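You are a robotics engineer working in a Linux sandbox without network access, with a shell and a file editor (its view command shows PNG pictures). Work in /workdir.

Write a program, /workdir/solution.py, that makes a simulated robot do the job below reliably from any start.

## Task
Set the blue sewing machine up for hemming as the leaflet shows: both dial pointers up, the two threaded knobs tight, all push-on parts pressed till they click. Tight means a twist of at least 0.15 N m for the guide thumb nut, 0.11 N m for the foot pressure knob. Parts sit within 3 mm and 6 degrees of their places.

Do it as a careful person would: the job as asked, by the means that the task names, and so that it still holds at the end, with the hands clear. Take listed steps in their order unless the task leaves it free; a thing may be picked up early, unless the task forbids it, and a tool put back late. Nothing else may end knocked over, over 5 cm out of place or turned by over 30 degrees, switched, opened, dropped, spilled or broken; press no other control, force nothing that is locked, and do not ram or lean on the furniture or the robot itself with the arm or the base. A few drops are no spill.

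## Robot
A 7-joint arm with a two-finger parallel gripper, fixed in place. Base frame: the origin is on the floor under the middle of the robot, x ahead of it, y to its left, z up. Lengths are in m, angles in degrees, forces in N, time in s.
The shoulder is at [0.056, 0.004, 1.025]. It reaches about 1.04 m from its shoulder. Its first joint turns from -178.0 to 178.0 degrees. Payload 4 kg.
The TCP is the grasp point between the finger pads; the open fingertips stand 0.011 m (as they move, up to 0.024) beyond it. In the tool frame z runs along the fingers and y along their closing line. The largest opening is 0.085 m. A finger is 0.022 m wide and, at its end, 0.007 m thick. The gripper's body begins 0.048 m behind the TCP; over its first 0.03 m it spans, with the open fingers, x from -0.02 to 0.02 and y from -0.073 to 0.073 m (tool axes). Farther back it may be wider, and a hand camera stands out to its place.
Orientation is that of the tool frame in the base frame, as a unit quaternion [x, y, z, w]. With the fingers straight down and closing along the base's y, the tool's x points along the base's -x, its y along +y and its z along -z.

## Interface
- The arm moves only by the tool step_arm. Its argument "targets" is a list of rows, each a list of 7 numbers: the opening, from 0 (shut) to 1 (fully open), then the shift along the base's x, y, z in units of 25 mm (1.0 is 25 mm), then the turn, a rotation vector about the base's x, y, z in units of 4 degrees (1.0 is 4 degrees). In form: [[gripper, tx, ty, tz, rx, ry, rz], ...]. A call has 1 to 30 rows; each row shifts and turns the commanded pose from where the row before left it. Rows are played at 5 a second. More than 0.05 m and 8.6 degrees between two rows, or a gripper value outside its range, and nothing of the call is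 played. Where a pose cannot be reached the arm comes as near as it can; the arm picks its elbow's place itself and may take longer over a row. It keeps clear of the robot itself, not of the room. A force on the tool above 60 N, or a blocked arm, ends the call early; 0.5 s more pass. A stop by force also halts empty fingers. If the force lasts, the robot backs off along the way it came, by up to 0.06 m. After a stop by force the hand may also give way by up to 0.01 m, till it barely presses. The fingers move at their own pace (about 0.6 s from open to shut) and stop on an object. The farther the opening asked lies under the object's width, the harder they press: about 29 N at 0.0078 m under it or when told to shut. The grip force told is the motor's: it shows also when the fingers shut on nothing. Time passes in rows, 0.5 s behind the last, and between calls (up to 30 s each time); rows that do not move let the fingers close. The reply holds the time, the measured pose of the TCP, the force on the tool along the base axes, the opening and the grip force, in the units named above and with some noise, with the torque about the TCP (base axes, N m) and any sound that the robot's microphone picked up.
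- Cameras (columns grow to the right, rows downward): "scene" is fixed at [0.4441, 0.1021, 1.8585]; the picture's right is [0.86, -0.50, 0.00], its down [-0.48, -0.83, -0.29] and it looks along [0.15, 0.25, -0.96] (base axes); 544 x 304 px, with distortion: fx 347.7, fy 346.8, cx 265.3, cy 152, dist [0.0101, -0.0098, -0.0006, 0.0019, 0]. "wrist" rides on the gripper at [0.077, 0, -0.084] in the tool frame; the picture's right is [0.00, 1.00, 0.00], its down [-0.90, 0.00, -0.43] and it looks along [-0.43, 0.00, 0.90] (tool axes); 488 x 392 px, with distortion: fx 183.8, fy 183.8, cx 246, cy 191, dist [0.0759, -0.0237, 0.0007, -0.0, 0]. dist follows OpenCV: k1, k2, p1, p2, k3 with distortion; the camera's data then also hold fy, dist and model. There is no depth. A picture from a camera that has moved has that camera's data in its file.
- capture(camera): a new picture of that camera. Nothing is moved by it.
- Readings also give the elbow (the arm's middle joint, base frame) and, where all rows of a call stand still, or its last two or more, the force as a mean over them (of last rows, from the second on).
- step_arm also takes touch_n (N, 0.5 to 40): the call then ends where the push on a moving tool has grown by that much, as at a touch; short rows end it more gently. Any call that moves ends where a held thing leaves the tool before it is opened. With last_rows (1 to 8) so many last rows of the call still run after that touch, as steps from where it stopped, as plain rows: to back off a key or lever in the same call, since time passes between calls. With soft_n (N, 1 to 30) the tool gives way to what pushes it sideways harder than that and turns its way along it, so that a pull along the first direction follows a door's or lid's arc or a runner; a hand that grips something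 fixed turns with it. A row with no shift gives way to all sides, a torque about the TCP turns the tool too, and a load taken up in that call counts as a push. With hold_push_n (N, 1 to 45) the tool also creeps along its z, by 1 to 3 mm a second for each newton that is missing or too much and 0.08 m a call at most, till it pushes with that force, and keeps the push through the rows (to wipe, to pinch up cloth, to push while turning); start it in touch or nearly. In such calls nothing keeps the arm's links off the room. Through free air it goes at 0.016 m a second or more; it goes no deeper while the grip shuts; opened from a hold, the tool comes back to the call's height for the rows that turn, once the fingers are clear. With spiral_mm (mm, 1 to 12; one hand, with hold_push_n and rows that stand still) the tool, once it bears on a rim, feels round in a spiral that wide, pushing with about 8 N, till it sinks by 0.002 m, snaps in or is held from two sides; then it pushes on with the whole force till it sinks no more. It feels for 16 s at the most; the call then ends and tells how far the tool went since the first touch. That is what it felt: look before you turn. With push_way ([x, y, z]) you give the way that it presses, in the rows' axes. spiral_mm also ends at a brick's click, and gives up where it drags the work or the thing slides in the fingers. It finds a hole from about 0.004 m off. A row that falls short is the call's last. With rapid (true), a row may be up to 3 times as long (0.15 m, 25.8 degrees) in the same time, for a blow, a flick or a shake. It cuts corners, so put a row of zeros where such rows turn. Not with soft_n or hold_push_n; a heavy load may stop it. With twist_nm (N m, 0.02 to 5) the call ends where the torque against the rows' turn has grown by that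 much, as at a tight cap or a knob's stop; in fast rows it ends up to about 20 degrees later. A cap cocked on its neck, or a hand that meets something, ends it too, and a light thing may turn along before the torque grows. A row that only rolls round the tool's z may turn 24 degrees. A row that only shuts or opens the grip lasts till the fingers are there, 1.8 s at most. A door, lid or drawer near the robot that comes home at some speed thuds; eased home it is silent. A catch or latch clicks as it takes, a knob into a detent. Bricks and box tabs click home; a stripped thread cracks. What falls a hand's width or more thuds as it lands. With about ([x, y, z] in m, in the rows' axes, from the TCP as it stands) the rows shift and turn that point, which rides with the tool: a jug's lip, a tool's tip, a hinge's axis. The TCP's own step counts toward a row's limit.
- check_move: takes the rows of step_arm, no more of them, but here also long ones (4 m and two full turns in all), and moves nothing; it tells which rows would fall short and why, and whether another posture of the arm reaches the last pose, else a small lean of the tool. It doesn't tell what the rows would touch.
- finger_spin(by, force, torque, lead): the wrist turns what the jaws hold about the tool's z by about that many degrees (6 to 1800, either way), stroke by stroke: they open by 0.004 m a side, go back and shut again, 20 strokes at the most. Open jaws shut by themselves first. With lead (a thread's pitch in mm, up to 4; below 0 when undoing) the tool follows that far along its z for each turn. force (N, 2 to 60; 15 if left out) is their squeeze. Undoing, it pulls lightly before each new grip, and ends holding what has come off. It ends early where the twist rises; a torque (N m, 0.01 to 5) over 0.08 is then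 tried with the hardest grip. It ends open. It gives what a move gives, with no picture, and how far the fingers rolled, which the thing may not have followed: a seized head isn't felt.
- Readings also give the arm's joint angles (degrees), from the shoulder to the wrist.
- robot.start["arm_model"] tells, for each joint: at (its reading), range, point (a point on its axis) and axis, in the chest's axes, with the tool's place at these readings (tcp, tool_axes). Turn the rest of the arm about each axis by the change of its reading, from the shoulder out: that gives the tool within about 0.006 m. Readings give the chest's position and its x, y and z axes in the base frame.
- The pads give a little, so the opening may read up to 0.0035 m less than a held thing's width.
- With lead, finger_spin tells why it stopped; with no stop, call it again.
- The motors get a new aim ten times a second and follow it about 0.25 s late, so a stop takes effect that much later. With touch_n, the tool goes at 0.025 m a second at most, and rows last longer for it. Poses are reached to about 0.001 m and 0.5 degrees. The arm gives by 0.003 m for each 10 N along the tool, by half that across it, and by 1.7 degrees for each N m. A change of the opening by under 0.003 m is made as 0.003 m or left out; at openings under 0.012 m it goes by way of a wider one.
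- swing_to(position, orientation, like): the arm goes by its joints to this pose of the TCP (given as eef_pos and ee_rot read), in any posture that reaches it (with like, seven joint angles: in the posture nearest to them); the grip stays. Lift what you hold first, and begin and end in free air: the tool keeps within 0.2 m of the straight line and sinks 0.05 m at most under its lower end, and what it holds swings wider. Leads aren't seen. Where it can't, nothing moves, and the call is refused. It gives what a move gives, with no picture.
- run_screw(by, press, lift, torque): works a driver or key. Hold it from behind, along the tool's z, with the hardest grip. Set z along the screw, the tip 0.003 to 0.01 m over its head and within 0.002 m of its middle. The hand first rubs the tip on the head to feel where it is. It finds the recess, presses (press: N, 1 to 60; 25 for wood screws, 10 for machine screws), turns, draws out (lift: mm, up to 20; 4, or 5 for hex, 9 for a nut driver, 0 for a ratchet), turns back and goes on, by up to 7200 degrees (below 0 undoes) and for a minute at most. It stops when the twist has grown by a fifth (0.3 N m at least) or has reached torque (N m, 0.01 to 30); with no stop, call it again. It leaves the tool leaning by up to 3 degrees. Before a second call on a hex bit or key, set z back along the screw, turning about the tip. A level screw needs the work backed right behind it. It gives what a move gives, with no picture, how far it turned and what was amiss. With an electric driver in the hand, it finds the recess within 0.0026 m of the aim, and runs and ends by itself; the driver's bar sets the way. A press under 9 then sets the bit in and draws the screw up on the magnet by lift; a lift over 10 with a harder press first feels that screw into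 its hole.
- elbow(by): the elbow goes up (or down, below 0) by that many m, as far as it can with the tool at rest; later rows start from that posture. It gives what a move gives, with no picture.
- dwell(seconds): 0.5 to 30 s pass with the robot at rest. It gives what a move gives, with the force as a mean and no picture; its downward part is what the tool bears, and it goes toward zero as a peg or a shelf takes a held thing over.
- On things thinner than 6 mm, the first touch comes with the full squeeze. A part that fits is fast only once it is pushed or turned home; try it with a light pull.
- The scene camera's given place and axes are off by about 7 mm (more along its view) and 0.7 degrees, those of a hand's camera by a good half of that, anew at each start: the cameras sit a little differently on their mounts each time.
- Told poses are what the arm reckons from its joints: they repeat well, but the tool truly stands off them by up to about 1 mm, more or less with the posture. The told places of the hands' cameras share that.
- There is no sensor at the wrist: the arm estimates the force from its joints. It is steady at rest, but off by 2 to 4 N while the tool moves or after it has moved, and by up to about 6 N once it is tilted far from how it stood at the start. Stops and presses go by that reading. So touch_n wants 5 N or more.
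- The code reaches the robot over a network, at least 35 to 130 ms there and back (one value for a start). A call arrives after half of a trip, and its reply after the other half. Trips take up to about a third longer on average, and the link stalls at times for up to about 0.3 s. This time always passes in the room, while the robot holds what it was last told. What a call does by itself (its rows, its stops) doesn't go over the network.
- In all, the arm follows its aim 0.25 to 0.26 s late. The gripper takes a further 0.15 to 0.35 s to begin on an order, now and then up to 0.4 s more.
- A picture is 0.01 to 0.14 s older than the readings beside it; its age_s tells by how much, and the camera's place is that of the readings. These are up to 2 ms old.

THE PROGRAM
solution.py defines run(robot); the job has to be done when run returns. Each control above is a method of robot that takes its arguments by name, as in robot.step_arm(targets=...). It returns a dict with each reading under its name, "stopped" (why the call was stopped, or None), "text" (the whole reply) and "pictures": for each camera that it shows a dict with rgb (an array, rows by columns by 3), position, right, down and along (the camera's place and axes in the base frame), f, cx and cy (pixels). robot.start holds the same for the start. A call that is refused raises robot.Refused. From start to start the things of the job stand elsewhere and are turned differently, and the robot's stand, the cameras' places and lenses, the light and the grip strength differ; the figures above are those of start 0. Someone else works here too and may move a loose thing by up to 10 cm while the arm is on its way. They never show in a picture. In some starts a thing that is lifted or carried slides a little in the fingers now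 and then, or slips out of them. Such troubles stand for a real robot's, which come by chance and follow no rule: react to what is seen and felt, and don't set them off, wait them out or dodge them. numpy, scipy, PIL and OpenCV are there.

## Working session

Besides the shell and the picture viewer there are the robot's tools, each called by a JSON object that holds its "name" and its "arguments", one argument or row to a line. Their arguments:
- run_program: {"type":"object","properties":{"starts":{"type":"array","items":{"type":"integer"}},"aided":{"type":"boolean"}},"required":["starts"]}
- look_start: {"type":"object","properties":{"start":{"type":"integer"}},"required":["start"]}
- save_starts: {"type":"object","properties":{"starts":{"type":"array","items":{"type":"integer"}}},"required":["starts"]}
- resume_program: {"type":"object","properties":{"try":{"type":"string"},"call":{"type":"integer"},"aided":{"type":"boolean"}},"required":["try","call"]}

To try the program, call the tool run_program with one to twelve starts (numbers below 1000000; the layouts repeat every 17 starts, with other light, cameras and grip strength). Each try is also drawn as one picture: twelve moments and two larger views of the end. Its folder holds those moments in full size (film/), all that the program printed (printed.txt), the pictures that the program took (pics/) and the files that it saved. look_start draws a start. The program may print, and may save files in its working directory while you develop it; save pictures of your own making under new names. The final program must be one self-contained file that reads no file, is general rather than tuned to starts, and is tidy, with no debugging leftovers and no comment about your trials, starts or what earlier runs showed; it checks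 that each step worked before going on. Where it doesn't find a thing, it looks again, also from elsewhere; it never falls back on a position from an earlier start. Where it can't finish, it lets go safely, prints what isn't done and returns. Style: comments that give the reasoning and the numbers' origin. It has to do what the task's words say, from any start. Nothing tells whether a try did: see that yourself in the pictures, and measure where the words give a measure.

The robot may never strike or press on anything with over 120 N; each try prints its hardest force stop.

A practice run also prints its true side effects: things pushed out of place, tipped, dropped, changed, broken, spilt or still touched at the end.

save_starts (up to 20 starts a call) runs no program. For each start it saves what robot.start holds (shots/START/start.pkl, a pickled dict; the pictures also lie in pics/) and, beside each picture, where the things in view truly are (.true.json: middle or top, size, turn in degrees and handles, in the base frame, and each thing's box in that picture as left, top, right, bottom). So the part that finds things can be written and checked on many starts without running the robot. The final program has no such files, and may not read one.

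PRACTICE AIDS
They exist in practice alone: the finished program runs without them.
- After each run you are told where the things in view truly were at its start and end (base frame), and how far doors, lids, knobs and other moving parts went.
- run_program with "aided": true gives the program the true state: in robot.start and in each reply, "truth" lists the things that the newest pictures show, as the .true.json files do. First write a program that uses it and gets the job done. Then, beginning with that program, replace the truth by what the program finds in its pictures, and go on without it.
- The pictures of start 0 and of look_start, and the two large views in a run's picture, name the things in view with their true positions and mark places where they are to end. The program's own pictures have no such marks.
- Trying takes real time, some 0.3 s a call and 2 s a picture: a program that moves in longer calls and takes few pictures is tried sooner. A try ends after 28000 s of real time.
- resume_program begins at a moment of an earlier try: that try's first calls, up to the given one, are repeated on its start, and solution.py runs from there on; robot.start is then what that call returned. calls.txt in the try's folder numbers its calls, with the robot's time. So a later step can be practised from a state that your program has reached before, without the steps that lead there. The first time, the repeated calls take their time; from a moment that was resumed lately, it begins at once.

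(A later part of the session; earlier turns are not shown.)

```bash
cd /workdir && cat src/i_handler.py
```

```text
# ---------------------------------------------------------- handling the parts

# Fingertip corners in two of the top cover's holes can draw it over the table.
IN_HOLES = Hold(0.061, 0.009, (-90, 90), -0.01, 0, on_corner=True)
STEEP_LEANS = tuple(range(-60, 46, 15))  # two of them can add up to a quarter turn
FINE_LEANS = tuple(range(-66, 43, 6))  # beyond these the hand's body or its camera meets the table
SKEWS = (0, 15, -15, 30, -30, 45, -45, 60, -60)
# Places round the machine, in its frame, by which a part can be carried low over the table.
LOW_ROAD = ((-0.29, 0.0), (-0.27, -0.17), (-0.12, -0.19), (0.04, -0.19), (0.21, -0.17), (0.24, 0.0))


class Handler(Lookout):
    """Picks parts up, and moves them to where they can be gripped as their seats need it."""

    def __init__(self, robot):
        super().__init__(robot)
        self.held = None  # the part in the fingers
        self.carry = None  # how it is held, and where it can go
        self.origin = None  # its pose when the pads closed on it
        self.inside = None  # in a narrow place: the pose that the hand came for, and the way out
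        self.clicked = set()  # the parts that have clicked home
        self.setbacks = 0  # in the present step
        self.chance = np.random.default_rng(0)

    def call(self, control, **arguments):
        """Any reply may tell that a part has clicked, has popped off, or has left the fingers."""
        stopped = super().call(control, **arguments)
        for sound in re.findall(r"\b(snap|pop)\b", self.reading["text"]):
            sources = [part for part in PARTS if part.clicks and part in (self.held, *self.fitted)
                       and (part in self.clicked) == (sound == "pop")]
            sources.sort(key=lambda part: np.linalg.norm((self.machine @ part.seat - self.tool)[:3, 3]))
            self.clicked ^= set(sources[:1])
        if self.held and ("left the tool" in self.reading["text"] or not self.holding()):
            part, pose = self.held, self.held_pose
            self.held, self.load = None, []
            if self.on_pin(part, pose, 0.003 if part.feel else -0.003):
                self.take_as_fitted(part)  # in doubt, a touch will tell
            else:
                self.lose(part, pose)
            self.grip(self.carry.width + RELEASE_PLAY)
            raise Trouble("it slipped out of the fingers")
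        return stopped

    @property
    def held_pose(self):
        return self.tool @ inverse(self.carry.grasp)

    def holding(self):
        """The pads give a little, so the gap may read up to 3.5 mm under the part's width."""
        return -min(0.004, 0.7 * self.carry.width) < self.gap - self.carry.width < 0.003

    def toll(self, q):
        """A small part is carried low, level and well inside the table's edge."""
        if not self.held:
            return super().toll(q)
        poses = inverse(self.machine) @ self.arm.forward(q)[0] @ inverse(self.carry.grasp)
        return (poses[:, 2, 3] / 0.1 + np.minimum(angle_between(poses[:, :3, 2], Z) / 20, 2)
                + np.clip(-0.22 - poses[:, 1, 3], 0, 0.1) / 0.005)

    def junctions(self, ends):
        postures = super().junctions(ends)
        if self.held:
            spots = apply(self.machine, np.c_[LOW_ROAD, np.full(len(LOW_ROAD), 0.12)])
            for q, tool in zip(ends, self.arm.forward(ends)[0]):
                swing = heading(spots - self.arm.shoulder) - heading(tool[:3, 3] - self.arm.shoulder)
                tools = turn(Z, swing) @ tool
                tools[:, :3, 3] = spots
                found = self.arm.refine(q + np.outer(swing, np.eye(7)[0]), tools, 12)
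                postures += list(found[(found[:, 3] > 16) & (np.abs(found[:, 0]) < 125)])
        return postures

    def varied(self, options):
        """The cheapest options first; after setbacks, dearer ones get their turn as well."""
        return sorted(options, key=lambda option: option.cost + self.setbacks * self.chance.random())

    def go_before(self, options):
        """Travel to the beginning of the first of these approaches that the arm can get to."""
        for approach in options[:5]:
            if not self.held:
                self.grip(min(approach.gap, self.opening))
            if self.travel(self.solids(), shift(approach.way) @ approach.tool, approach.posture):
                if not self.held:
                    self.grip(approach.gap)
                return approach
        raise Trouble("there is no free way for the arm")

    def come_in(self, target, way, touch=8, early=0.012, beyond=0.0):
        """Go to a tool pose against `way`, the last of it by a light touch. Gives how much is left."""
        axis, self.inside = unit(way), (target, way)
        near = shift(early * axis) @ target
        if not self.warily(near, 13):
            self.reach(near, tries=1, touch_n=16)
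            self.straight(shift(-beyond * axis) @ target, 0.004, touch_n=touch)
        return (self.tool[:3, 3] - target[:3, 3]) @ axis

    def back_out(self):
        """Leave a narrow place by the way in. A held part that is stuck there is let go."""
        if self.inside:
            (target, way), part = self.inside, self.held
            out = shift(way + (target - self.tool)[:3, 3] @ unit(way) * unit(way)) @ self.tool
            if not part:
                self.straight(out)
            elif self.warily(out, 18):
                self.let_go(self.held_pose)
                self.doubt(part)
                raise Trouble("it is stuck")
            self.inside = None

    def bear(self, axis, force, rows=5, **options):
        """Press against an axis with this force."""
        return self.rest(rows, hold_push_n=force, push_way=(-axis).tolist(), **options)

    def confirm(self, part):
        """Look at a part from over it. If it still lies as planned, gives the small change
        from its planned to its exact pose."""
        planned, pose = self.places[part], self.spot_again(part, self.snap())
        if pose is None:
            self.doubt(part)
            raise Trouble("it was not where it had been seen")
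        self.places[part] = pose
        if np.abs(apply(pose, part.points) - apply(planned, part.points)).max() > 0.005:
            raise Trouble("it has shifted")
        return pose @ inverse(planned)

    def pick(self, part, options):
        """Take a part by the best of these carries that the arm can get to."""
        options = self.varied(options)
        approach = self.go_before([carry.pick for carry in options])
        carry = next(carry for carry in options if carry.pick is approach)
        tool = self.confirm(part) @ approach.tool
        left = self.come_in(tool, approach.way)
        if left > 0.003 * min(1 + self.setbacks, 4):  # in the end, a shallow grip is better than none
            if left < part.height + 0.005:
                self.doubt(part)
            raise Trouble("the fingers met something above it")
        self.grip(0.0)
        # The pads centre the part between them; along them it stays where the hand came to rest.
        off = shift((inverse(tool) @ self.tool)[:3, 3] * [1, 0, 1])
        self.carry = replace(carry, grasp=carry.grasp @ off,
                             places=[replace(place, tool=place.tool @ off) for place in carry.places])
        if not self.holding():
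            self.doubt(part)
            raise Trouble("the fingers did not get hold of it")
        del self.places[part]
        self.held, self.origin = part, self.held_pose
        self.load = part.at(inverse(self.carry.grasp))
        self.back_out()

    def let_go(self, pose):
        """Open the fingers on the held part, which stays at this pose, and draw back."""
        self.places[self.held] = pose
        self.held, self.load = None, []
        self.grip(self.carry.width + RELEASE_PLAY)
        self.back_out()

    def put_down(self, places):
        part, approach = self.held, self.go_before(places)
        pose = approach.tool @ inverse(self.carry.grasp)
        left = self.come_in(approach.tool, approach.way, 6, 0.025, 0.001)
        if 0.005 < left < 0.015 and part in PEGGED:
            self.bear(Z, 8, 10, spiral_mm=4)  # its peg has missed the hole in the rack
        self.let_go(pose)
        # If it has slid in the fingers, or was not let go at rest, it has to be looked for.
        if (left > 0.005 or not self.lies_level(part)
                or self.stance(part)[1][2, 3] > self.machine[2, 3] + part.rests + 0.003):
            self.lose(part, pose)

    def put_back(self):
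        """Put the held part where it came from if it lay well there, or else on a free spot."""
        back = replace(self.carry.pick, cost=10.0 * (not self.lies_level(self.held, self.origin)),
                       tool=self.origin @ self.carry.grasp)
        self.put_down(self.varied([back] + self.landings(self.held, self.carry.grasp, self.carry.width)[:4]))

    def move(self, part, options):
        self.pick(part, options)
        self.put_down(self.carry.places)

    def free_spots(self, part):
        """Places on the table for a part, the most open and the best within reach first."""
        spots = level_grid(self.machine, (-0.42, 0.27), (-0.235, 0.1), 0.025).reshape(-1, 3)
        room = (distance_to(self.solids(but=part)[1:], spots + 0.005 * Z)
                - max(stance.radius for stance in STANCES[part]))
        stretch = np.linalg.norm((spots - self.arm.shoulder)[:, :2], axis=1)
        order = np.argsort(((stretch - 0.52) / 0.15) ** 2 - np.minimum(room, 0.07) / 0.02)
        chosen = []
        for spot in spots[order][room[order] > 0.02]:
            if all(np.linalg.norm(spot - other) > 0.06 for other in chosen):
                chosen.append(spot)
        return chosen[:10]

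    def seatings(self, part, choice):
        """The approaches by which a part can be brought to its seat."""
        end = self.machine @ part.seat @ shift(part.drop * Z)
        return approaches(self, self.solids(but=part), end, part.entry + STANDOFF - part.drop,
                          RELEASE_PLAY, choice)

    def landings(self, part, grasp, width, sideways=False):
        """The approaches that let a part down on a free spot, so nearly upright that it falls
        on its foot. From upside down that takes two turns, with a rest `sideways` between them."""
        body, choice = part.points, []
        tipping = np.degrees(np.arctan2(body[body[:, 2] < 1e-4, 0].max(), body[:, 2].mean()))
        for lean in STEEP_LEANS:
            tool = pointing_down(0.0, lean)
            pose = tool @ inverse(grasp)
            tilt, points = angle_between(pose[:3, 2], Z), apply(pose, body)
            if tilt < 0.85 * tipping or (sideways and abs(tilt - part.falls[0]) < 4):
                lowest = min(points[:, 2].min(), apply(tool, cloud(fingers(width)))[:, 2].min() - 0.002)
                tool = shift(-np.r_[points[:, :2].mean(0), lowest]) @ tool
                choice.append(replace(spun(tool, width), cost=(lean / 56) ** 2 + tilt / 20))
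        for spot in self.free_spots(part) if choice else ():
            places = listed(approaches(self, self.solids(but=part), shift(spot), 0.04, RELEASE_PLAY, choice))
            if places:
                return places
        return []

    def onward(self, part, pose, seatings):
        """The carries that take a part on from this pose: to its seat or, if it has fallen over,
        back onto its foot. The pegged parts do not stand, and are fitted as they lie."""
        solids, (stance, frame) = self.solids(but=part), self.stance(part, pose)
        if stance is part:
            return carries(part, approaches(self, solids, pose, HOVER, PICK_PLAY, seatings), seatings)
        picks = approaches(self, solids, frame, HOVER, PICK_PLAY, styles(stance.holds[:1], STEEP_LEANS))
        found = []
        for style, sides in picks.items():
            for side in sorted(sides, key=lambda side: sides[side].cost)[:2]:
                grasp = inverse(stance.inner) @ style.grasps[side]
                if part in PEGGED:
                    places = listed(self.seatings(part, [spun(grasp, style.width)]))
                else:
                    places = self.landings(part, grasp, style.width, stance is not STANCES[part][1])
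                found += [Carry(style.width, grasp, sides[side], places)] * bool(places)
        return by_cost(found)

    def any_picks(self, part):
        """Ways to take a part just to move it: the usual ones first, then a much finer choice."""
        solids, (stance, frame) = self.solids(but=part), self.stance(part)
        picks = approaches(self, solids, frame, HOVER, PICK_PLAY, styles(stance.holds, LEANS))
        fine = [replace(hold, sides=tuple(range(-180, 180, 6)), play=0.007)
                for hold in stance.holds[-1:] if hold.sides == ALL_ROUND]
        for roll in (0.0, 12.0, -12.0):
            if not picks:
                picks = approaches(self, solids, frame, 0.03, TIGHT_PLAY, styles(fine, FINE_LEANS), roll)
        for skew in SKEWS if stance.keyed and stance is not part else ():
            if all(pick.cost > 4 for pick in listed(picks)):
                picks |= self.picks_askew(part, skew)
        return cheapest(picks, 6)

    def picks_askew(self, part, skew):
        """A fallen part can be taken at an angle, by fingers that open wide enough to pass it:
        it swings into line as the pads close."""
        (stance, frame), picks = self.stance(part), {}
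        for hold in stance.holds:
            along, across, _ = apply(inverse(turn(Z, skew) @ shift(hold.x * X) @ turn(Z, hold.sides[0])),
                                     stance.points).T
            gap = 2 * np.abs(across[np.abs(along) < 2 * FINGER_HALF]).max() + TIGHT_PLAY
            if gap < OPEN:
                picks |= approaches(self, self.solids(but=part), frame @ turn(Z, skew), 0.03, gap - hold.width,
                                    styles([hold], FINE_LEANS))
        return picks

    def moves_aside(self, part, seatings=None):
        """The carries to a free spot; with `seatings`, to one from which the part can be taken on."""
        stance, picks, best = self.stance(part)[0], self.any_picks(part), (np.inf, [])
        for tried, spot in enumerate(self.free_spots(part) if picks else ()):
            for yaw in range(0, stance.look.turns or 1, 30):
                frame = flat_pose(*spot, yaw)
                found = carries(stance, picks, approaches(self, self.solids(but=part), frame, 0.04,
                                                          RELEASE_PLAY, picks))
                then = [0.0]
                if found and seatings:
                    then = [carry.cost for carry in self.onward(part, frame @ stance.inner, seatings)]
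                if found and then and found[0].places[0].cost + then[0] < best[0]:
                    best = found[0].places[0].cost + then[0], found
            if best[0] < 6 + tried:
                break
        return best[1]

    def cover_drags(self, seatings):
        """Ways to draw the top cover to where it can be gripped, the shortest first."""
        solids, pose = self.solids(but=COVER), self.places[COVER]
        choice = [Style(IN_HOLES.width, IN_HOLES.sides, IN_HOLES.grasps(lean, 0.002 * np.sign(lean)))
                  for lean in (-24, 24, -18, -35, 35)]
        starts = approaches(self, solids, pose, 0.04, 0.0, choice)
        for length in (0.015, 0.025, 0.035, 0.05, 0.07):
            for angle in (90, -90, 60, -60, 120, -120):
                way = length * (pose @ turn(Z, float(angle)))[:3, 0]
                swept = np.array([apply(shift(share * way) @ pose, COVER.points) for share in (0.5, 1)])
                if distance_to(solids[1:], swept).min() > 0.006:
                    ends = approaches(self, solids, shift(way) @ pose, 0.04, 0.0, starts)
                    # The fingers have to lean the way they pull, or they would ride up out of the holes.
                    found = [carry for carry in carries(COVER, starts, ends) if carry.pick.tool[:3, 2] @ way < 0]
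                    end = shift(way - 0.003 * unit(way)) @ pose
                    if found and any(carry.cost < 5 for carry in self.onward(COVER, end, seatings)):
                        yield found[0].pick, way

    def drag_cover(self, approach, way):
        self.go_before([approach])
        tool = self.confirm(COVER) @ approach.tool
        if self.come_in(tool, approach.way, 5) > 0.002:
            raise Trouble("the fingers missed its holes")
        self.straight(shift(way) @ self.tool, 0.005, touch_n=15)
        self.places[COVER] = shift((self.tool - tool)[:3, 3] * [1, 1, 0]) @ self.places[COVER]
        self.back_out()

    def free_without(self, part, others, seatings):
        """Whether the hand could take a part if these others were out of the way."""
        places = self.places
        self.places = {thing: pose for thing, pose in places.items() if thing not in others}
        picks = self.onward(part, places[part], seatings) if self.stance(part)[0] in PEGGED else self.any_picks(part)
        self.places = places
        return bool(picks)

    def make_way(self, part, seatings):
        """Get a part into a place where it can be taken: move it, or else its neighbour."""
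        found = self.moves_aside(part, cheapest(seatings, 4)) if self.stance(part)[0] not in PEGGED else []
        if found:
            return self.move(part, found)
        for drag in self.cover_drags(seatings) if part is COVER else ():
            return self.drag_cover(*drag)
        points = apply(self.places[part], part.points)
        gaps = {other: distance_to(other.at(pose), points).min() for other, pose in self.places.items()
                if other not in (part, RACK, *PEGGED, *self.fitted)}
        near = sorted((other for other in gaps if gaps[other] < 0.08), key=gaps.get)
        if self.setbacks > 2 or self.free_without(part, near, seatings):
            for other in sorted(near, key=lambda other: not self.free_without(part, [other], seatings)):
                found = self.moves_aside(other)
                if found:
                    return self.move(other, found)
        self.doubt(part)
        raise Trouble("the hand cannot get at it")

    def fetch(self, part):
        """Take a part so that it can be fitted. False if it first had to be moved or turned."""
        seatings = self.seatings(part, styles(part.holds[:1], part.leans))
        if not seatings:
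            raise Trouble("the hand cannot get to its seat")
        # The pose of a part that leans on something is known only roughly.
        found = self.onward(part, self.places[part], seatings) if self.lies_level(part) else []
        if not found:
            self.make_way(part, seatings)
        elif part in PEGGED or self.stance(part)[0] is part:
            self.pick(part, found)
        else:
            self.move(part, found)
        return self.held is part
```

```bash
cd /workdir && cat src/g_plan.py src/j_job.py
```

```text
# ------------------------------------------------------------ choosing grips

HOVER = 0.055  # from this far over a part the wrist camera sees it beyond the fingertips
STANDOFF = 0.025  # a held part waits this far before its pin or socket
# How much wider than the part the fingers open. A close look tells its place to about 2 mm.
PICK_PLAY, TIGHT_PLAY, RELEASE_PLAY = 0.01, 0.008, 0.005


@dataclass(eq=False)
class Style:
    """How the hand stands on a part: its pose for each side from which it may come."""
    width: float
    sides: tuple
    grasps: np.ndarray
    cost: float = 0.0


@dataclass
class Approach:
    """The hand coming in on a straight line."""
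    cost: float
    tool: np.ndarray  # its pose at the end
    way: np.ndarray  # from there back to the beginning
    gap: float  # between the fingers
    posture: np.ndarray  # the joints at the beginning


@dataclass
class Carry:
    """One way to take a part, with the approaches by which it can then be delivered."""
    width: float
    grasp: np.ndarray  # the tool in the frame of the part, once that is between the pads
    pick: Approach
    places: list  # the cheapest first

    @property
    def cost(self):
        return self.pick.cost + self.places[0].cost


def styles(holds, leans):
    return [Style(hold.width, hold.sides, hold.grasps(lean, aside), (lean / 56) ** 2 + 2 * bool(aside))
            for hold in holds for lean in leans
            for aside in (0.0, hold.play, -hold.play)[:3 if hold.play and abs(lean) <= 30 else 1]]


def spun(grasp, width):
    """The style of a grip that is already given, turned all round about z."""
    return Style(width, ALL_ROUND, turn(Z, np.array(ALL_ROUND, float)) @ grasp)


def approaches(motion, solids, frame, distance, play, choice, roll=0.0):
    """For each style and each side, the approach down the z of a part's frame, if there is one.
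    Those that leave the hand little room, or have failed, cost more. With `roll`, one finger goes lower."""
    near = [solid for solid in solids[1:] if solid.distance(frame[:3, 3]) < 0.2 + distance]
    found = {}
    for style in choice:
        gap = style.width + play
        tips, body = cloud(fingers(gap), 0.006), cloud(hand_body(gap))
        pads = shift((fingertip(gap) - 0.005) * Z)
        grasps = style.grasps @ pads @ turn(X, roll) @ inverse(pads)
        ways = np.stack([frame @ shift(share * distance * Z) @ grasps for share in (1, 0.5, 0)], 1)
        q, costs = motion.rate(solids, ways)
        for k in np.flatnonzero(np.isfinite(costs)):
            room = distance_to(near + solids[:1], apply(ways[k], body)).min() - 0.003
            if room >= 0:
                room = min(room, distance_to(near + solids[:bool(roll)], apply(ways[k], tips)).min() + 0.0005)
            if room >= 0:
                cost = (costs[k] + style.cost + bool(roll) + np.interp(room, (0, 0.002, 0.006, 0.012), (5, 2, 0.75, 0))
                        + 3 * sum(apart(ways[k, -1], tool) < 0.004 for tool in motion.dead_ends))
                found.setdefault(style, {})[k] = Approach(cost, ways[k, -1], distance * frame[:3, 2], gap, q[k])
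    return found


def by_cost(things):
    return sorted(things, key=lambda thing: thing.cost)


def listed(options):
    """The approaches of all styles, the cheapest first."""
    return by_cost(approach for sides in options.values() for approach in sides.values())


def cheapest(options, count):
    """Keep only the styles with the cheapest approaches."""
    return dict(sorted(options.items(), key=lambda pair: min(a.cost for a in pair[1].values()))[:count])


def carries(part, picks, places):
    """Join the approaches at both ends, the cheapest first. A part may be taken from one side
    and delivered from another if it looks the same after that turn."""
    found = []
    for style in (style for style in picks if style in places):
        joined = [Carry(style.width, inverse(part.inner) @ style.grasps[a], pick,
                        by_cost(place for b, place in places[style].items()
                                if (style.sides[b] - style.sides[a]) % (part.look.turns or 1) == 0))
                  for a, pick in picks[style].items()]
        found += by_cost(carry for carry in joined if carry.places)[:3]
    return by_cost(found)


# ------------------------------------------------------------------ the job

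PITCH = 0.001  # of both threads, which are six turns long
STROKE_STEP = 7.5  # degrees a row
OVER_TOP = 0.002  # touches are planned to end this high, as the well's parts lie under its rim
SEATED = 0.0025  # inside the 3 mm that are allowed; a touch is good to about 1 mm


class Job(Handler):
    """Fits the parts one after the other."""

    def wiggle(self, axis, angle, force):
        """Turn the held part about its axis while leaning on it, which frees it where it binds."""
        middle = self.held_pose[:3, 3]
        self.play(np.tile(np.r_[0, 0, 0, axis * angle / 3], (3, 1)), hold_push_n=force,
                  push_way=(-axis).tolist(), about=(middle - self.tool[:3, 3]).tolist())

    def turn_in_hand(self):
        """How far the held dial has turned as its knurls settled between the pads."""
        dial, view = self.held, self.snap()
        pose = view.tool @ inverse(self.carry.grasp)
        found, share = align([view], dial.outline, pose, freedom(0.002, 0.002, 0, 0, 0, 0.06),
                             dial.at(pose), (4, 2.5, 1.5, 1.5))
        return heading((inverse(pose) @ found)[:3, 0]) if share > 0.3 else 0.0

    def insert(self, part):
        """Slide the held part onto its pin or into its socket, and let go of it."""
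        approach, grasp = self.go_before(self.varied(self.carry.places)), self.carry.grasp
        target, axis, entry = approach.tool @ inverse(grasp), unit(approach.way), part.entry - part.drop
        end = target @ turn(Z, -self.turn_in_hand() if part in DIALS else 0.0) @ grasp

        def left():
            return (self.tool[:3, 3] - end[:3, 3]) @ axis

        for width in (4, 7):
            if self.come_in(end, approach.way, 7, entry + 0.006, 0.004) > entry + 0.006:
                raise Trouble("it touches too early")
            if left() > max(entry - 0.003, 0.002):
                self.bear(axis, 25 if part.clicks else 8, 10, spiral_mm=width)
            if part in self.clicked or left() < max(entry - 0.002, 0.002):
                break
        else:
            raise Trouble("it does not go in")
        if part.clicks:
            # Push fits need up to 24 N, and the force reading is up to 4 N off.
            for force in (12, 20, 27, 32):
                if part not in self.clicked:
                    self.bear(axis, force)
        else:
            # It may catch again on a shoulder farther down, or bind on one of two pins.
            for angle in (1.0, 2.0, 3.0) if part.keyed else (0.0,):
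                if left() > 0.002:
                    self.bear(axis, 8, 10, spiral_mm=3)
                for share in (1, -2, 1) if angle else ():
                    if left() > 0.002:
                        self.wiggle(axis, share * angle, 7)
            if left() > 0.006:
                raise Trouble("it sticks on its way down")
        # A bent arm would spring forward as the fingers open, but a pull would undo a click.
        rest = 5 if part.clicks else 1
        if self.force @ axis > rest + 4:
            self.bear(axis, rest, 4)
        self.fitted.append(part)
        self.let_go(target @ shift(-part.drop * Z))

    def touches(self, part):
        """The approaches that set the shut fingertips on a part that is on the machine."""
        x, z = part.feel
        along, aside = (x, 0.0) if part.keyed else (0.0, x)  # a round part can be felt all round
        tips = Hold(0.0, z + OVER_TOP, part.holds[0].sides, along, on_corner=True)
        choice = [Style(0.0, tips.sides, tips.grasps(lean, aside * np.sign(lean)), (lean / 40) ** 2)
                  for lean in LEANS if lean or not aside]
        options = listed(approaches(self, self.solids(but=part), self.places[part], 0.03, 0.0, choice))
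        return self.varied(replace(option, cost=option.cost + apart(self.tool, option.tool) / 0.02) for option in options)

    def feel(self, part, touch):
        """Set the fingertips on a part. Gives how much higher it stands than it should."""
        height = self.come_in(touch.tool, touch.way, 7, 0.018, OVER_TOP + 0.005) + OVER_TOP
        if not -0.0035 < height < part.entry + 0.002:
            self.doubt(part)
            raise Trouble("the fingertips do not feel it in its place")
        return height

    def take_off_again(self, part, height, reason):
        """Count a part that will not go home as a loose one, which lies this far over its seat."""
        self.fitted.remove(part)
        self.places[part] = self.places[part] @ shift(height * Z)
        raise Trouble(reason)

    def press_home(self, part):
        """Feel that a part is down; if it is not, press it till it clicks or rub it till it drops."""
        touch = self.go_before(self.touches(part))
        axis, height = unit(touch.way), self.feel(part, touch)
        for force in (14, 24, 32):
            if part.clicks and part not in self.clicked:
                self.bear(axis, force)
            elif not part.clicks and height > SEATED:
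                self.bear(axis, force / 2, 10, spiral_mm=4)
                height = self.feel(part, touch)
        self.back_out()
        if not (part in self.clicked if part.clicks else height <= SEATED):
            self.take_off_again(part, height, "it does not go home")

    def stroke_plan(self, part):
        """The longest turn that the hand can give a knob: the tool's poses along it, clockwise and
        with the knob right down, and the approach to the first of them."""
        seat, solids = self.machine @ part.seat, self.solids(but=part)
        # Pads that slip on a knob wander by some millimetres, so it has to lie well inside them: at
        # their middle or, if they lean much, over their lowest corner.
        hold = Hold(part.holds[0].width, part.height / 2 - 0.0037, tuple(np.arange(180, -180, -STROKE_STEP)))
        choice = [Style(hold.width, hold.sides,
                        replace(hold, on_corner=abs(lean) > 25).grasps(lean, 0.001 * np.sign(lean)), (lean / 56) ** 2)
                  for lean in (0, -12, 12, -24, 24, 30, -36)]
        options = approaches(self, solids, seat, 0.03, PICK_PLAY, choice)
        for rows in range(12, 3, -1):
            runs = [[sides.get((first + k) % len(hold.sides)) for k in range(rows + 1)]
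                    for sides in options.values() for first in sides]
            runs = [run for run in runs if all(run)]
            if runs:
                strokes = np.array([[approach.tool for approach in run] for run in runs])
                postures, costs = self.rate(solids, strokes[:, ::2])
                costs += [max(approach.cost for approach in run) for run in runs]
                best = (costs + self.setbacks * self.chance.random(len(costs))).argmin()
                if costs[best] < 8 or (np.isfinite(costs[best]) and rows <= 6):
                    return strokes[best], replace(runs[best][0], posture=postures[best])
        raise Trouble("the hand has no room to turn it")

    def wind(self, stroke, approach, height, turns):
        """Turn a knob that stands `height` over its seat, stroke by stroke, following it down."""
        sweep, floor = STROKE_STEP * (len(stroke) - 1) / 360, min(height, 0.0)
        axis = np.zeros(3)  # where the knob is felt to be, against where it is thought to be

        def pull(planned):
            """A hand that grips the knob is drawn to its middle along the closing line."""
            closing = unit(planned[:3, 1] * [1, 1, 0])
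            return closing * np.clip(closing @ (self.tool[:3, 3] - planned[:3, 3] - axis), -0.002, 0.002)

        self.go_before([approach])
        if self.come_in(shift(height * Z) @ stroke[0], approach.way) > 0.004:
            raise Trouble("the fingers met something above it")
        reached = 0
        for _ in range(int(np.ceil(turns / sweep))):
            if reached:
                self.follow(shift(axis + height * Z) @ stroke[np.r_[reached:0:-1, 0, 0]])
            begin = self.tool
            self.grip(0.0)
            axis += pull(stroke[0])
            heights = np.maximum(height - np.linspace(0, PITCH * sweep, len(stroke)), floor)
            stopped = self.follow((shift(axis + heights[:, None] * Z) @ stroke)[1:], begin)
            if stopped and "left the tool" not in stopped:  # pads that slip may be taken for a loss
                raise Trouble("the hand was stopped as it turned")
            if abs(self.gap + PICK_PLAY - approach.gap) > 0.002:
                raise Trouble("the pads did not keep hold of it")
            reached = np.argmin([angle_between(pose[:3, 1], self.tool[:3, 1]) for pose in stroke])
            axis += pull(stroke[reached])
            height = heights[reached]
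            self.grip(approach.gap)
        self.back_out()

    def screw(self, part):
        """Run a knob down its thread and tighten it. The arm's torque reading is too rough to stop
        by, so the pads serve as a clutch: they slip on the knob at 0.17 N m or more. It is tight
        once it is down and the fingertips feel that a whole turn of the hand took it no lower."""
        stroke, approach = self.stroke_plan(part)
        touch = self.go_before(self.touches(part))
        height, idle = self.feel(part, touch), 0
        self.back_out()
        if height > part.drop + 0.003:
            self.take_off_again(part, height, "it is not on its thread")
        for _ in range(8):
            self.wind(stroke, approach, height, max(height / PITCH, 1))
            self.go_before([touch])
            before, height = height, self.feel(part, touch)
            self.back_out()
            idle = idle + 1 if abs(before - height) < 0.35 * PITCH else 0
            if idle and height < idle * SEATED / 2:
                return
            if idle == 2:
                break
        raise Trouble("it does not run down its thread")

    def fit(self, part):
        """Bring a part to its seat from wherever it is by now, and check that it is home."""
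        for _ in range(8):
            if part not in self.places:
                self.search(part)
            if part not in self.fitted and self.fetch(part):
                self.insert(part)
            if part in self.fitted:
                break
        else:
            raise Trouble("the hand cannot get at it")
        if part.twist:
            self.screw(part)
        elif part.feel and part not in self.clicked:
            self.press_home(part)

    def get_clear(self):
        """After a setback: leave the narrow place, and put back what is still in the fingers."""
        if not self.held and self.opening == 0 and self.gap > 0.002:
            self.grip(self.gap + PICK_PLAY)
        if self.inside:
            self.dead_ends.append(self.inside[0])
        self.back_out()
        if self.setbacks and self.clearance(self.solids(), self.joints[None], self.hand_points)[0] < 0.002:
            self.straight(shift(0.03 * unit(Z - self.tool[:3, 2])) @ self.tool, touch_n=8)
        part = self.held
        if part:
            self.put_back()
            if self.setbacks > 1 and part in self.places:
                self.doubt(part)  # it may be upside down

    def withdraw(self):
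        posture = high_posture(np.clip(self.joints[0], -100, 100), self.joints[6])
        if not self.travel(self.solids(), self.arm.forward(posture[None])[0][0], posture):
            raise Trouble("there is no free way for the arm")

    def see_through(self, name, step, *arguments):
        """Do a step, with more tries after setbacks. False if it could not be done."""
        for self.setbacks in range(8):
            try:
                self.get_clear()
                step(*arguments)
                return True
            except (Trouble, self.robot.Refused) as trouble:
                print(f"{name}: {trouble}")
        return False

    def run(self):
        left = list(PARTS)
        if self.see_through("looking round", self.survey):
            while left and self.see_through(left[0].name, self.fit, left[0]):
                # A part that has popped off again meanwhile comes next.
                left = [part for part in PARTS if part in left[1:] or part.clicks and part not in self.clicked]
            self.see_through("taking the hand away", self.withdraw)
        print("Not done: " + ", ".join(part.name for part in left) if left else "The machine is set up.")


def run(robot):
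    Job(robot).run()
```

```bash
cd /workdir && cat src/h_lookout.py; awk 'length>115 {print FILENAME": "FNR": "length}' src/*.py
```

```text
# -------------------------------------------------------------- looking round

# The joints but the first, for a look at all that is 0.4 to 0.8 m from the shoulder.
OVERLOOK = (5, 0, 75, 0, 80, 0)
# Places of the camera, in the machine's frame, from which the table is seen twice over.
SURVEY = ((-0.16, -0.2), (-0.38, -0.2), (-0.58, -0.1), (-0.4, 0.0), (-0.3, 0.13), (-0.1, 0.12),
          (0.08, 0.12), (0.27, 0.12), (0.24, -0.04), (0.26, -0.22), (0.05, -0.21))
REGION = (-0.54, 0.38), (-0.34, 0.27)  # where parts are sought, in the machine's frame
# A part that has fallen may roll farther over the table, or stay on the machine's bed or top.
DECKS = (box((-0.75, 0.42), (-0.31, 0.35), (-0.01, 0)), box((-0.189, 0.113), (-0.123, 0.044), (0, BED)),
         box((-0.166, -0.119), (-0.1063, -0.0507), (0, WELL_RIM)), box((-0.169, RIGHT), (FRONT, 0.037), (BED, TOP)))
# Looks at the machine with the hand turned tell the camera's errors from the machine's pose.
CROSS_LOOKS = (((0.05, -0.1), 180), ((-0.12, -0.12), -60), ((-0.15, -0.06), 0))


def slab(height):
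    """The table, and whatever may stand on it up to this height."""
    return box((-1.5, 1.5), (-1.5, 1.5), (0, TABLE + height))


class Lookout(Motion):
    """Knows where the machine and the parts are, and keeps that up to date."""

    def __init__(self, robot):
        super().__init__(robot)
        self.machine = None
        self.mount = np.eye(4)  # how the wrist camera truly sits
        self.table = None  # the shades of the bare table
        self.places = {}  # the pose of each part that is neither lost nor in the hand
        self.last_seen = {}  # the pose in which each lost part went missing
        self.fitted = []  # the parts that are on the machine
        self.first_views = []  # those of the survey
        self.first_places = {}  # where the survey saw the parts
        self.doubts = []  # sightings that have led to nothing

    def solids(self, but=None):
        """All that is in the way; the table comes first."""
        return ([slab(0.0)] + [solid.placed(self.machine) for solid in MACHINE + FITTINGS + FURNITURE]
                + [solid for part, pose in self.places.items() if part is not but for solid in part.at(pose)])

    def snap(self):
        self.call("dwell", seconds=0.5)  # lets the arm settle and gives a fresh reading
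        picture = self.robot.capture(camera="wrist")["pictures"]["wrist"]
        return View(picture, self.reading, self.mount)

    def look_from(self, spot, lowest=0.27, azimuth=90):
        """Look down from over a spot in the machine's frame, as low and as steeply as the
        arm can. Gives a list with the view, or an empty one if there is no way."""
        # No part is taller than 0.1 m, and the look has to stay possible once all are fitted.
        solids = self.solids() + [slab(0.1)] * (not self.places)
        seats = [solid for part in PARTS for solid in part.at(self.machine @ part.seat)]
        choices = np.array([(height, azimuth + twist, lean) for height in lowest + 0.04 * np.arange(6)
                            for twist in range(-60, 61, 20) for lean in range(-45, 16, 10)])
        height, twist, lean = choices.T
        tools = self.machine @ pointing_down(twist, lean)
        eyes = apply(self.machine, np.c_[np.tile(spot, (len(tools), 1)), height])
        tools[:, :3, 3] = eyes - tools[:, :3, :3] @ CAMERA[:3, 3]
        q, cost = self.rate(solids, tools[:, None])
        cost += 15 * height + ((lean + 12) / 20) ** 2 + ((twist - azimuth) / 45) ** 2
        points = cloud(fingers(OPEN) + hand_body(OPEN), 0.016)
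        cost[distance_to(solids + seats, apply(tools, points)).min(1) < 0.03] = np.inf
        for best in np.argsort(cost)[:3]:
            if np.isfinite(cost[best]) and self.travel(solids, tools[best], q[best]):
                self.grip(OPEN)
                return [self.snap()]
        return []

    def look_again(self, part, earlier):
        """Repeat one of the survey's views, and mark what is new in it. Gives a list as above."""
        if not self.travel(self.solids(), earlier.tool, earlier.posture):
            return []
        self.grip(OPEN)
        view = self.snap()
        if part in self.first_places:
            view.compare(earlier, part.at(self.first_places[part]))
        return [view]

    def find_machine(self):
        """Look down from high up: first where the scene camera sees the most blue, then to either side."""
        scene = View(self.robot.capture(camera="scene")["pictures"]["scene"])
        bearing = heading(bluest_place(scene) - self.arm.shoulder)
        self.grip(OPEN)
        for aside in (0, -35, 35, -70, 70, -105, 105, -140, 140):
            posture = np.array([bearing + aside, *OVERLOOK])
            if abs(posture[0]) < 115 and self.travel([slab(0.28)], self.arm.forward(posture[None])[0][0], posture):
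                view = self.snap()
                mount = seat_by_fingers([view], np.eye(4))
                score, pose = spot_machine(view)
                pose, mount, share, _ = calibrate([view], pose, mount, (6, 4, 2))
                if score > 0.45 and share > 0.4:
                    self.machine, self.mount = pose, mount
                    return
        raise Trouble("the sewing machine was not found")

    def survey(self):
        """Look the whole table over, and calibrate the camera with all these views."""
        self.find_machine()
        views = self.look_from((-0.03, -0.04), lowest=0.39)
        for spot in SURVEY:
            views += self.look_from(spot)
        for spot, azimuth in CROSS_LOOKS:
            views += self.look_from(spot, azimuth=azimuth)
        if len(views) < len(SURVEY) / 2:
            raise Trouble("the arm could not get round the machine")
        self.machine, self.mount, on_machine, on_fingers = calibrate(
            views, self.machine, seat_by_fingers(views, self.mount), (10, 6, 3, 1.5, 1.5))
        if on_machine < 0.3 or on_fingers < 0.6:  # a true fit has about 0.65 and 0.9
            raise Trouble("the camera's views do not agree")
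        self.table = table_shades(views, self.machine)
        finder = Finder(views, self.machine, *REGION, [solid.placed(self.machine) for solid in MACHINE], self.table)
        self.places = assign([sighting for part in PARTS for foot in {part.rests, 0.0}
                              for sighting in finder.search(part, foot)])
        if POST in self.places and SPOOL_PIN in self.places:
            post, pin = (self.places[part][:3, 3] for part in PEGGED)
            self.places[RACK] = flat_pose(*(post + pin)[:2] / 2, self.machine[2, 3], heading(pin - post))
        self.first_views, self.first_places = views, dict(self.places)

    def on_pin(self, part, pose, play=0.004):
        """Whether a part at this pose has reached its pin or its socket."""
        x, y, z = apply(inverse(self.machine @ part.seat), pose[:3, 3])
        return np.hypot(x, y) < 0.006 and z < part.entry + play

    def stance(self, part, pose=None):
        """The way in which a part lies (as it is, or at another pose), and the frame of that stance."""
        pose = self.places[part] if pose is None else pose
        tilt = angle_between(pose[:3, 2], Z) * (not self.on_pin(part, pose))
        stance = min(STANCES[part], key=lambda stance: abs(angle_between(stance.inner[:3, 2], Z) - tilt))
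        return stance, pose @ inverse(stance.inner)

    def lies_level(self, part, pose=None):
        return angle_between(self.stance(part, pose)[1][:3, 2], Z) < 3

    def lose(self, part, pose):
        self.places.pop(part, None)
        self.last_seen[part] = pose
        if part in self.fitted:
            self.fitted.remove(part)

    def doubt(self, part):
        """The part may not be where or how it was seen: seek it anew, and trust that sighting less."""
        self.doubts.append(Sighting(*self.stance(part), 0.0))
        self.lose(part, self.places[part])

    def trust(self, part, sighting):
        """A sighting's score, less for each time that the like of it has led to nothing, and less
        the farther the part would have had to tip since it was lost."""
        stance, pose = sighting.part, sighting.pose
        failures = sum(
            doubt.part is stance and np.linalg.norm((doubt.pose - pose)[:3, 3] * [1, 1, 3]) < 0.012
            and (not stance.keyed or angle_between(doubt.pose[:3, 0], pose[:3, 0]) < 30) for doubt in self.doubts)
        tip = angle_between((pose @ stance.inner)[:3, 2], self.last_seen.get(part, self.machine)[:3, 2])
        return sighting.score * 0.6 ** failures * (1 - 0.2 * tip / 180)

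    def take_as_fitted(self, part):
        self.places[part] = self.machine @ part.seat
        self.fitted.append(part)

    def screens(self, part, ground):
        """What may hide a part that lies at the height of `ground` from the camera."""
        solids = [solid.placed(self.machine) for solid in MACHINE] + [
            solid for other, pose in self.places.items() if other is not part for solid in other.at(pose)]
        return [solid for solid in solids if cloud([solid], 1.0)[:, 2].max() > ground + 0.003]

    def sightings(self, part, views, where, within):
        """The best sighting of a part for each place near `where`, the likeliest first. It may lie
        in any way on the table, the machine, the rack or the top cover, or have landed on its seat."""
        decks = [solid.placed(self.machine) for solid in DECKS] + [
            solid for other in (RACK, COVER) if other in self.places for solid in other.at(self.places[other])]
        found = []
        for share in (0, 0.5, 1):
            seat = self.machine @ part.seat @ shift(share * min(part.entry, 0.012) * Z)
            if np.linalg.norm((seat[:3, 3] - where)[:2]) < within + 0.01:
                found.append(judge(part, seat, views, self.screens(part, seat[2, 3] + part.height), self.table))
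        for deck in decks:
            frame, edge = deck.frame @ shift(deck.half[2] * Z), deck.half[:2, None]
            limits = np.clip(apply(inverse(frame), where)[:2, None] + [-within, within], -edge, edge)
            if np.ptp(limits, axis=1).min() == 0:
                continue
            limits += np.array([-1, 1]) * (max(part.radius, part.height) + 0.01)
            screens = self.screens(part, frame[2, 3])
            finder = Finder(views, frame, *limits, screens, self.table)
            # The post and the spool pin stand only in the rack's holes.
            foot = self.machine[2, 3] + part.rests - frame[2, 3] if part in PEGGED else 0.0
            for stance in STANCES[part] if foot > -0.02 else STANCES[part][1:]:
                found += [sighting for sighting in finder.search(stance, foot * (stance is part), 24)
                          if deck.distance(sighting.pose[:3, 3]) < 0.004 + abs(foot)
                          and np.abs((sighting.middle - where)[:2]).max() < within + 0.005
                          and distance_to(screens, sighting.middle[None])[0] > 0]
        best = []
        for sighting in sorted(found, key=lambda sighting: -self.trust(part, sighting)):
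            if all(np.linalg.norm((sighting.middle - other.middle)[:2]) > 0.02 for other in best):
                best.append(sighting)
        return best

    def polish(self, part, sighting, views):
        """Try whether a sighting fits better end for end, or leaning on something."""
        stance, pose, screens = sighting.part, sighting.pose, self.screens(part, sighting.middle[2] + 0.012)
        if stance is not part and stance.keyed:
            turned = shift(sighting.middle) @ turn(Z, 180.0) @ shift(-sighting.middle) @ pose
            sighting = max(sighting, judge(stance, turned, views, screens, self.table),
                           key=lambda sighting: self.trust(part, sighting))
        leaning = judge(stance, sighting.pose, views, screens, self.table, leaning=True)
        return leaning if leaning.score > sighting.score + 0.1 else sighting

    def look_closer(self, part, rough):
        """A sighting as it stands after looks from four sides, as near as the hand can get."""
        x, y, z = apply(inverse(self.machine), rough.middle)
        views = [view for offset in ((-0.05, -0.04), (-0.05, 0.04), (0.05, 0.04), (0.05, -0.04))
                 for view in self.look_from(np.add((x, y), offset), 0.17 + z)]
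        for fine in self.sightings(part, views, rough.middle, 0.012)[:1] if views else ():
            fine = self.polish(part, fine, views)
            if fine.score > rough.score / 2:
                return replace(fine, score=(2 * fine.score + rough.score) / 3)
        return replace(rough, score=rough.score * 0.6)

    def search(self, part):
        """Seek a lost part among what has changed since the survey: first round where it went missing,
        then everywhere. What does not show plainly is looked at from close by."""
        where, views, tried = self.last_seen.get(part, self.machine)[:3, 3], [], []
        looks = sorted(self.first_views, key=lambda view: np.linalg.norm((view.eye - where)[:2]))
        for some, within in ((looks[:4], 0.16), (looks[4:], 2.0)):
            views += [view for look in some for view in self.look_again(part, look)]
            for rough in self.sightings(part, views, where, within)[:3] if views else ():
                trust = self.trust(part, rough)
                if trust > 2 * CONVINCING:
                    return self.accept(part, self.polish(part, rough, views))
                if trust > CONVINCING / 2 and all(np.linalg.norm(rough.middle - other.middle) > 0.015 for other in tried):
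                    tried.append(self.look_closer(part, rough))
                    if self.trust(part, tried[-1]) > 1.2 * CONVINCING:
                        return self.accept(part, tried[-1])
        tried = [sighting for sighting in tried if self.trust(part, sighting) > CONVINCING / 2]
        if not tried:
            raise Trouble("it was not found")
        return self.accept(part, max(tried, key=lambda sighting: self.trust(part, sighting)))

    def accept(self, part, sighting):
        self.places[part] = sighting.pose @ sighting.part.inner
        if self.on_pin(part, self.places[part]):
            self.take_as_fitted(part)

    def spot_again(self, part, view):
        """The pose of a loose part as this view shows it, or None if it is not where it was.
        Where the view cannot tell, the known pose stands."""
        stance, frame = self.stance(part)
        screens = self.screens(part, frame[2, 3] + 0.012)
        if (angle_between(view.eye - frame[:3, 3], frame[:3, 2]) > 55
                or view.sees(apply(frame, stance.look.face), screens).mean() < 0.4):
            return self.places[part]
        best = judge(stance, frame, [view], screens, self.table)
        if best.score < 2 * CONVINCING:
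            span = (-stance.radius - 0.02, stance.radius + 0.02)
            others = [sighting for sighting in Finder([view], frame, span, span, screens, self.table).search(stance, 0.0)
                      if np.linalg.norm(sighting.pose[:3, 3] - frame[:3, 3]) < 0.012
                      and sighting.score > best.score + 0.1]
            best = others[0] if others else best
        if best.score < 0.6 * CONVINCING:
            return None if stance is part and self.lies_level(part) else self.places[part]
        return (best.pose if stance.keyed else shift((best.pose - frame)[:3, 3]) @ frame) @ stance.inner
src/g_plan.py: 71: 119
src/h_lookout.py: 13: 116
src/h_lookout.py: 112: 116
src/h_lookout.py: 229: 122
src/h_lookout.py: 254: 121
src/i_handler.py: 311: 117
src/j_job.py: 76: 122
src/j_job.py: 114: 118
```

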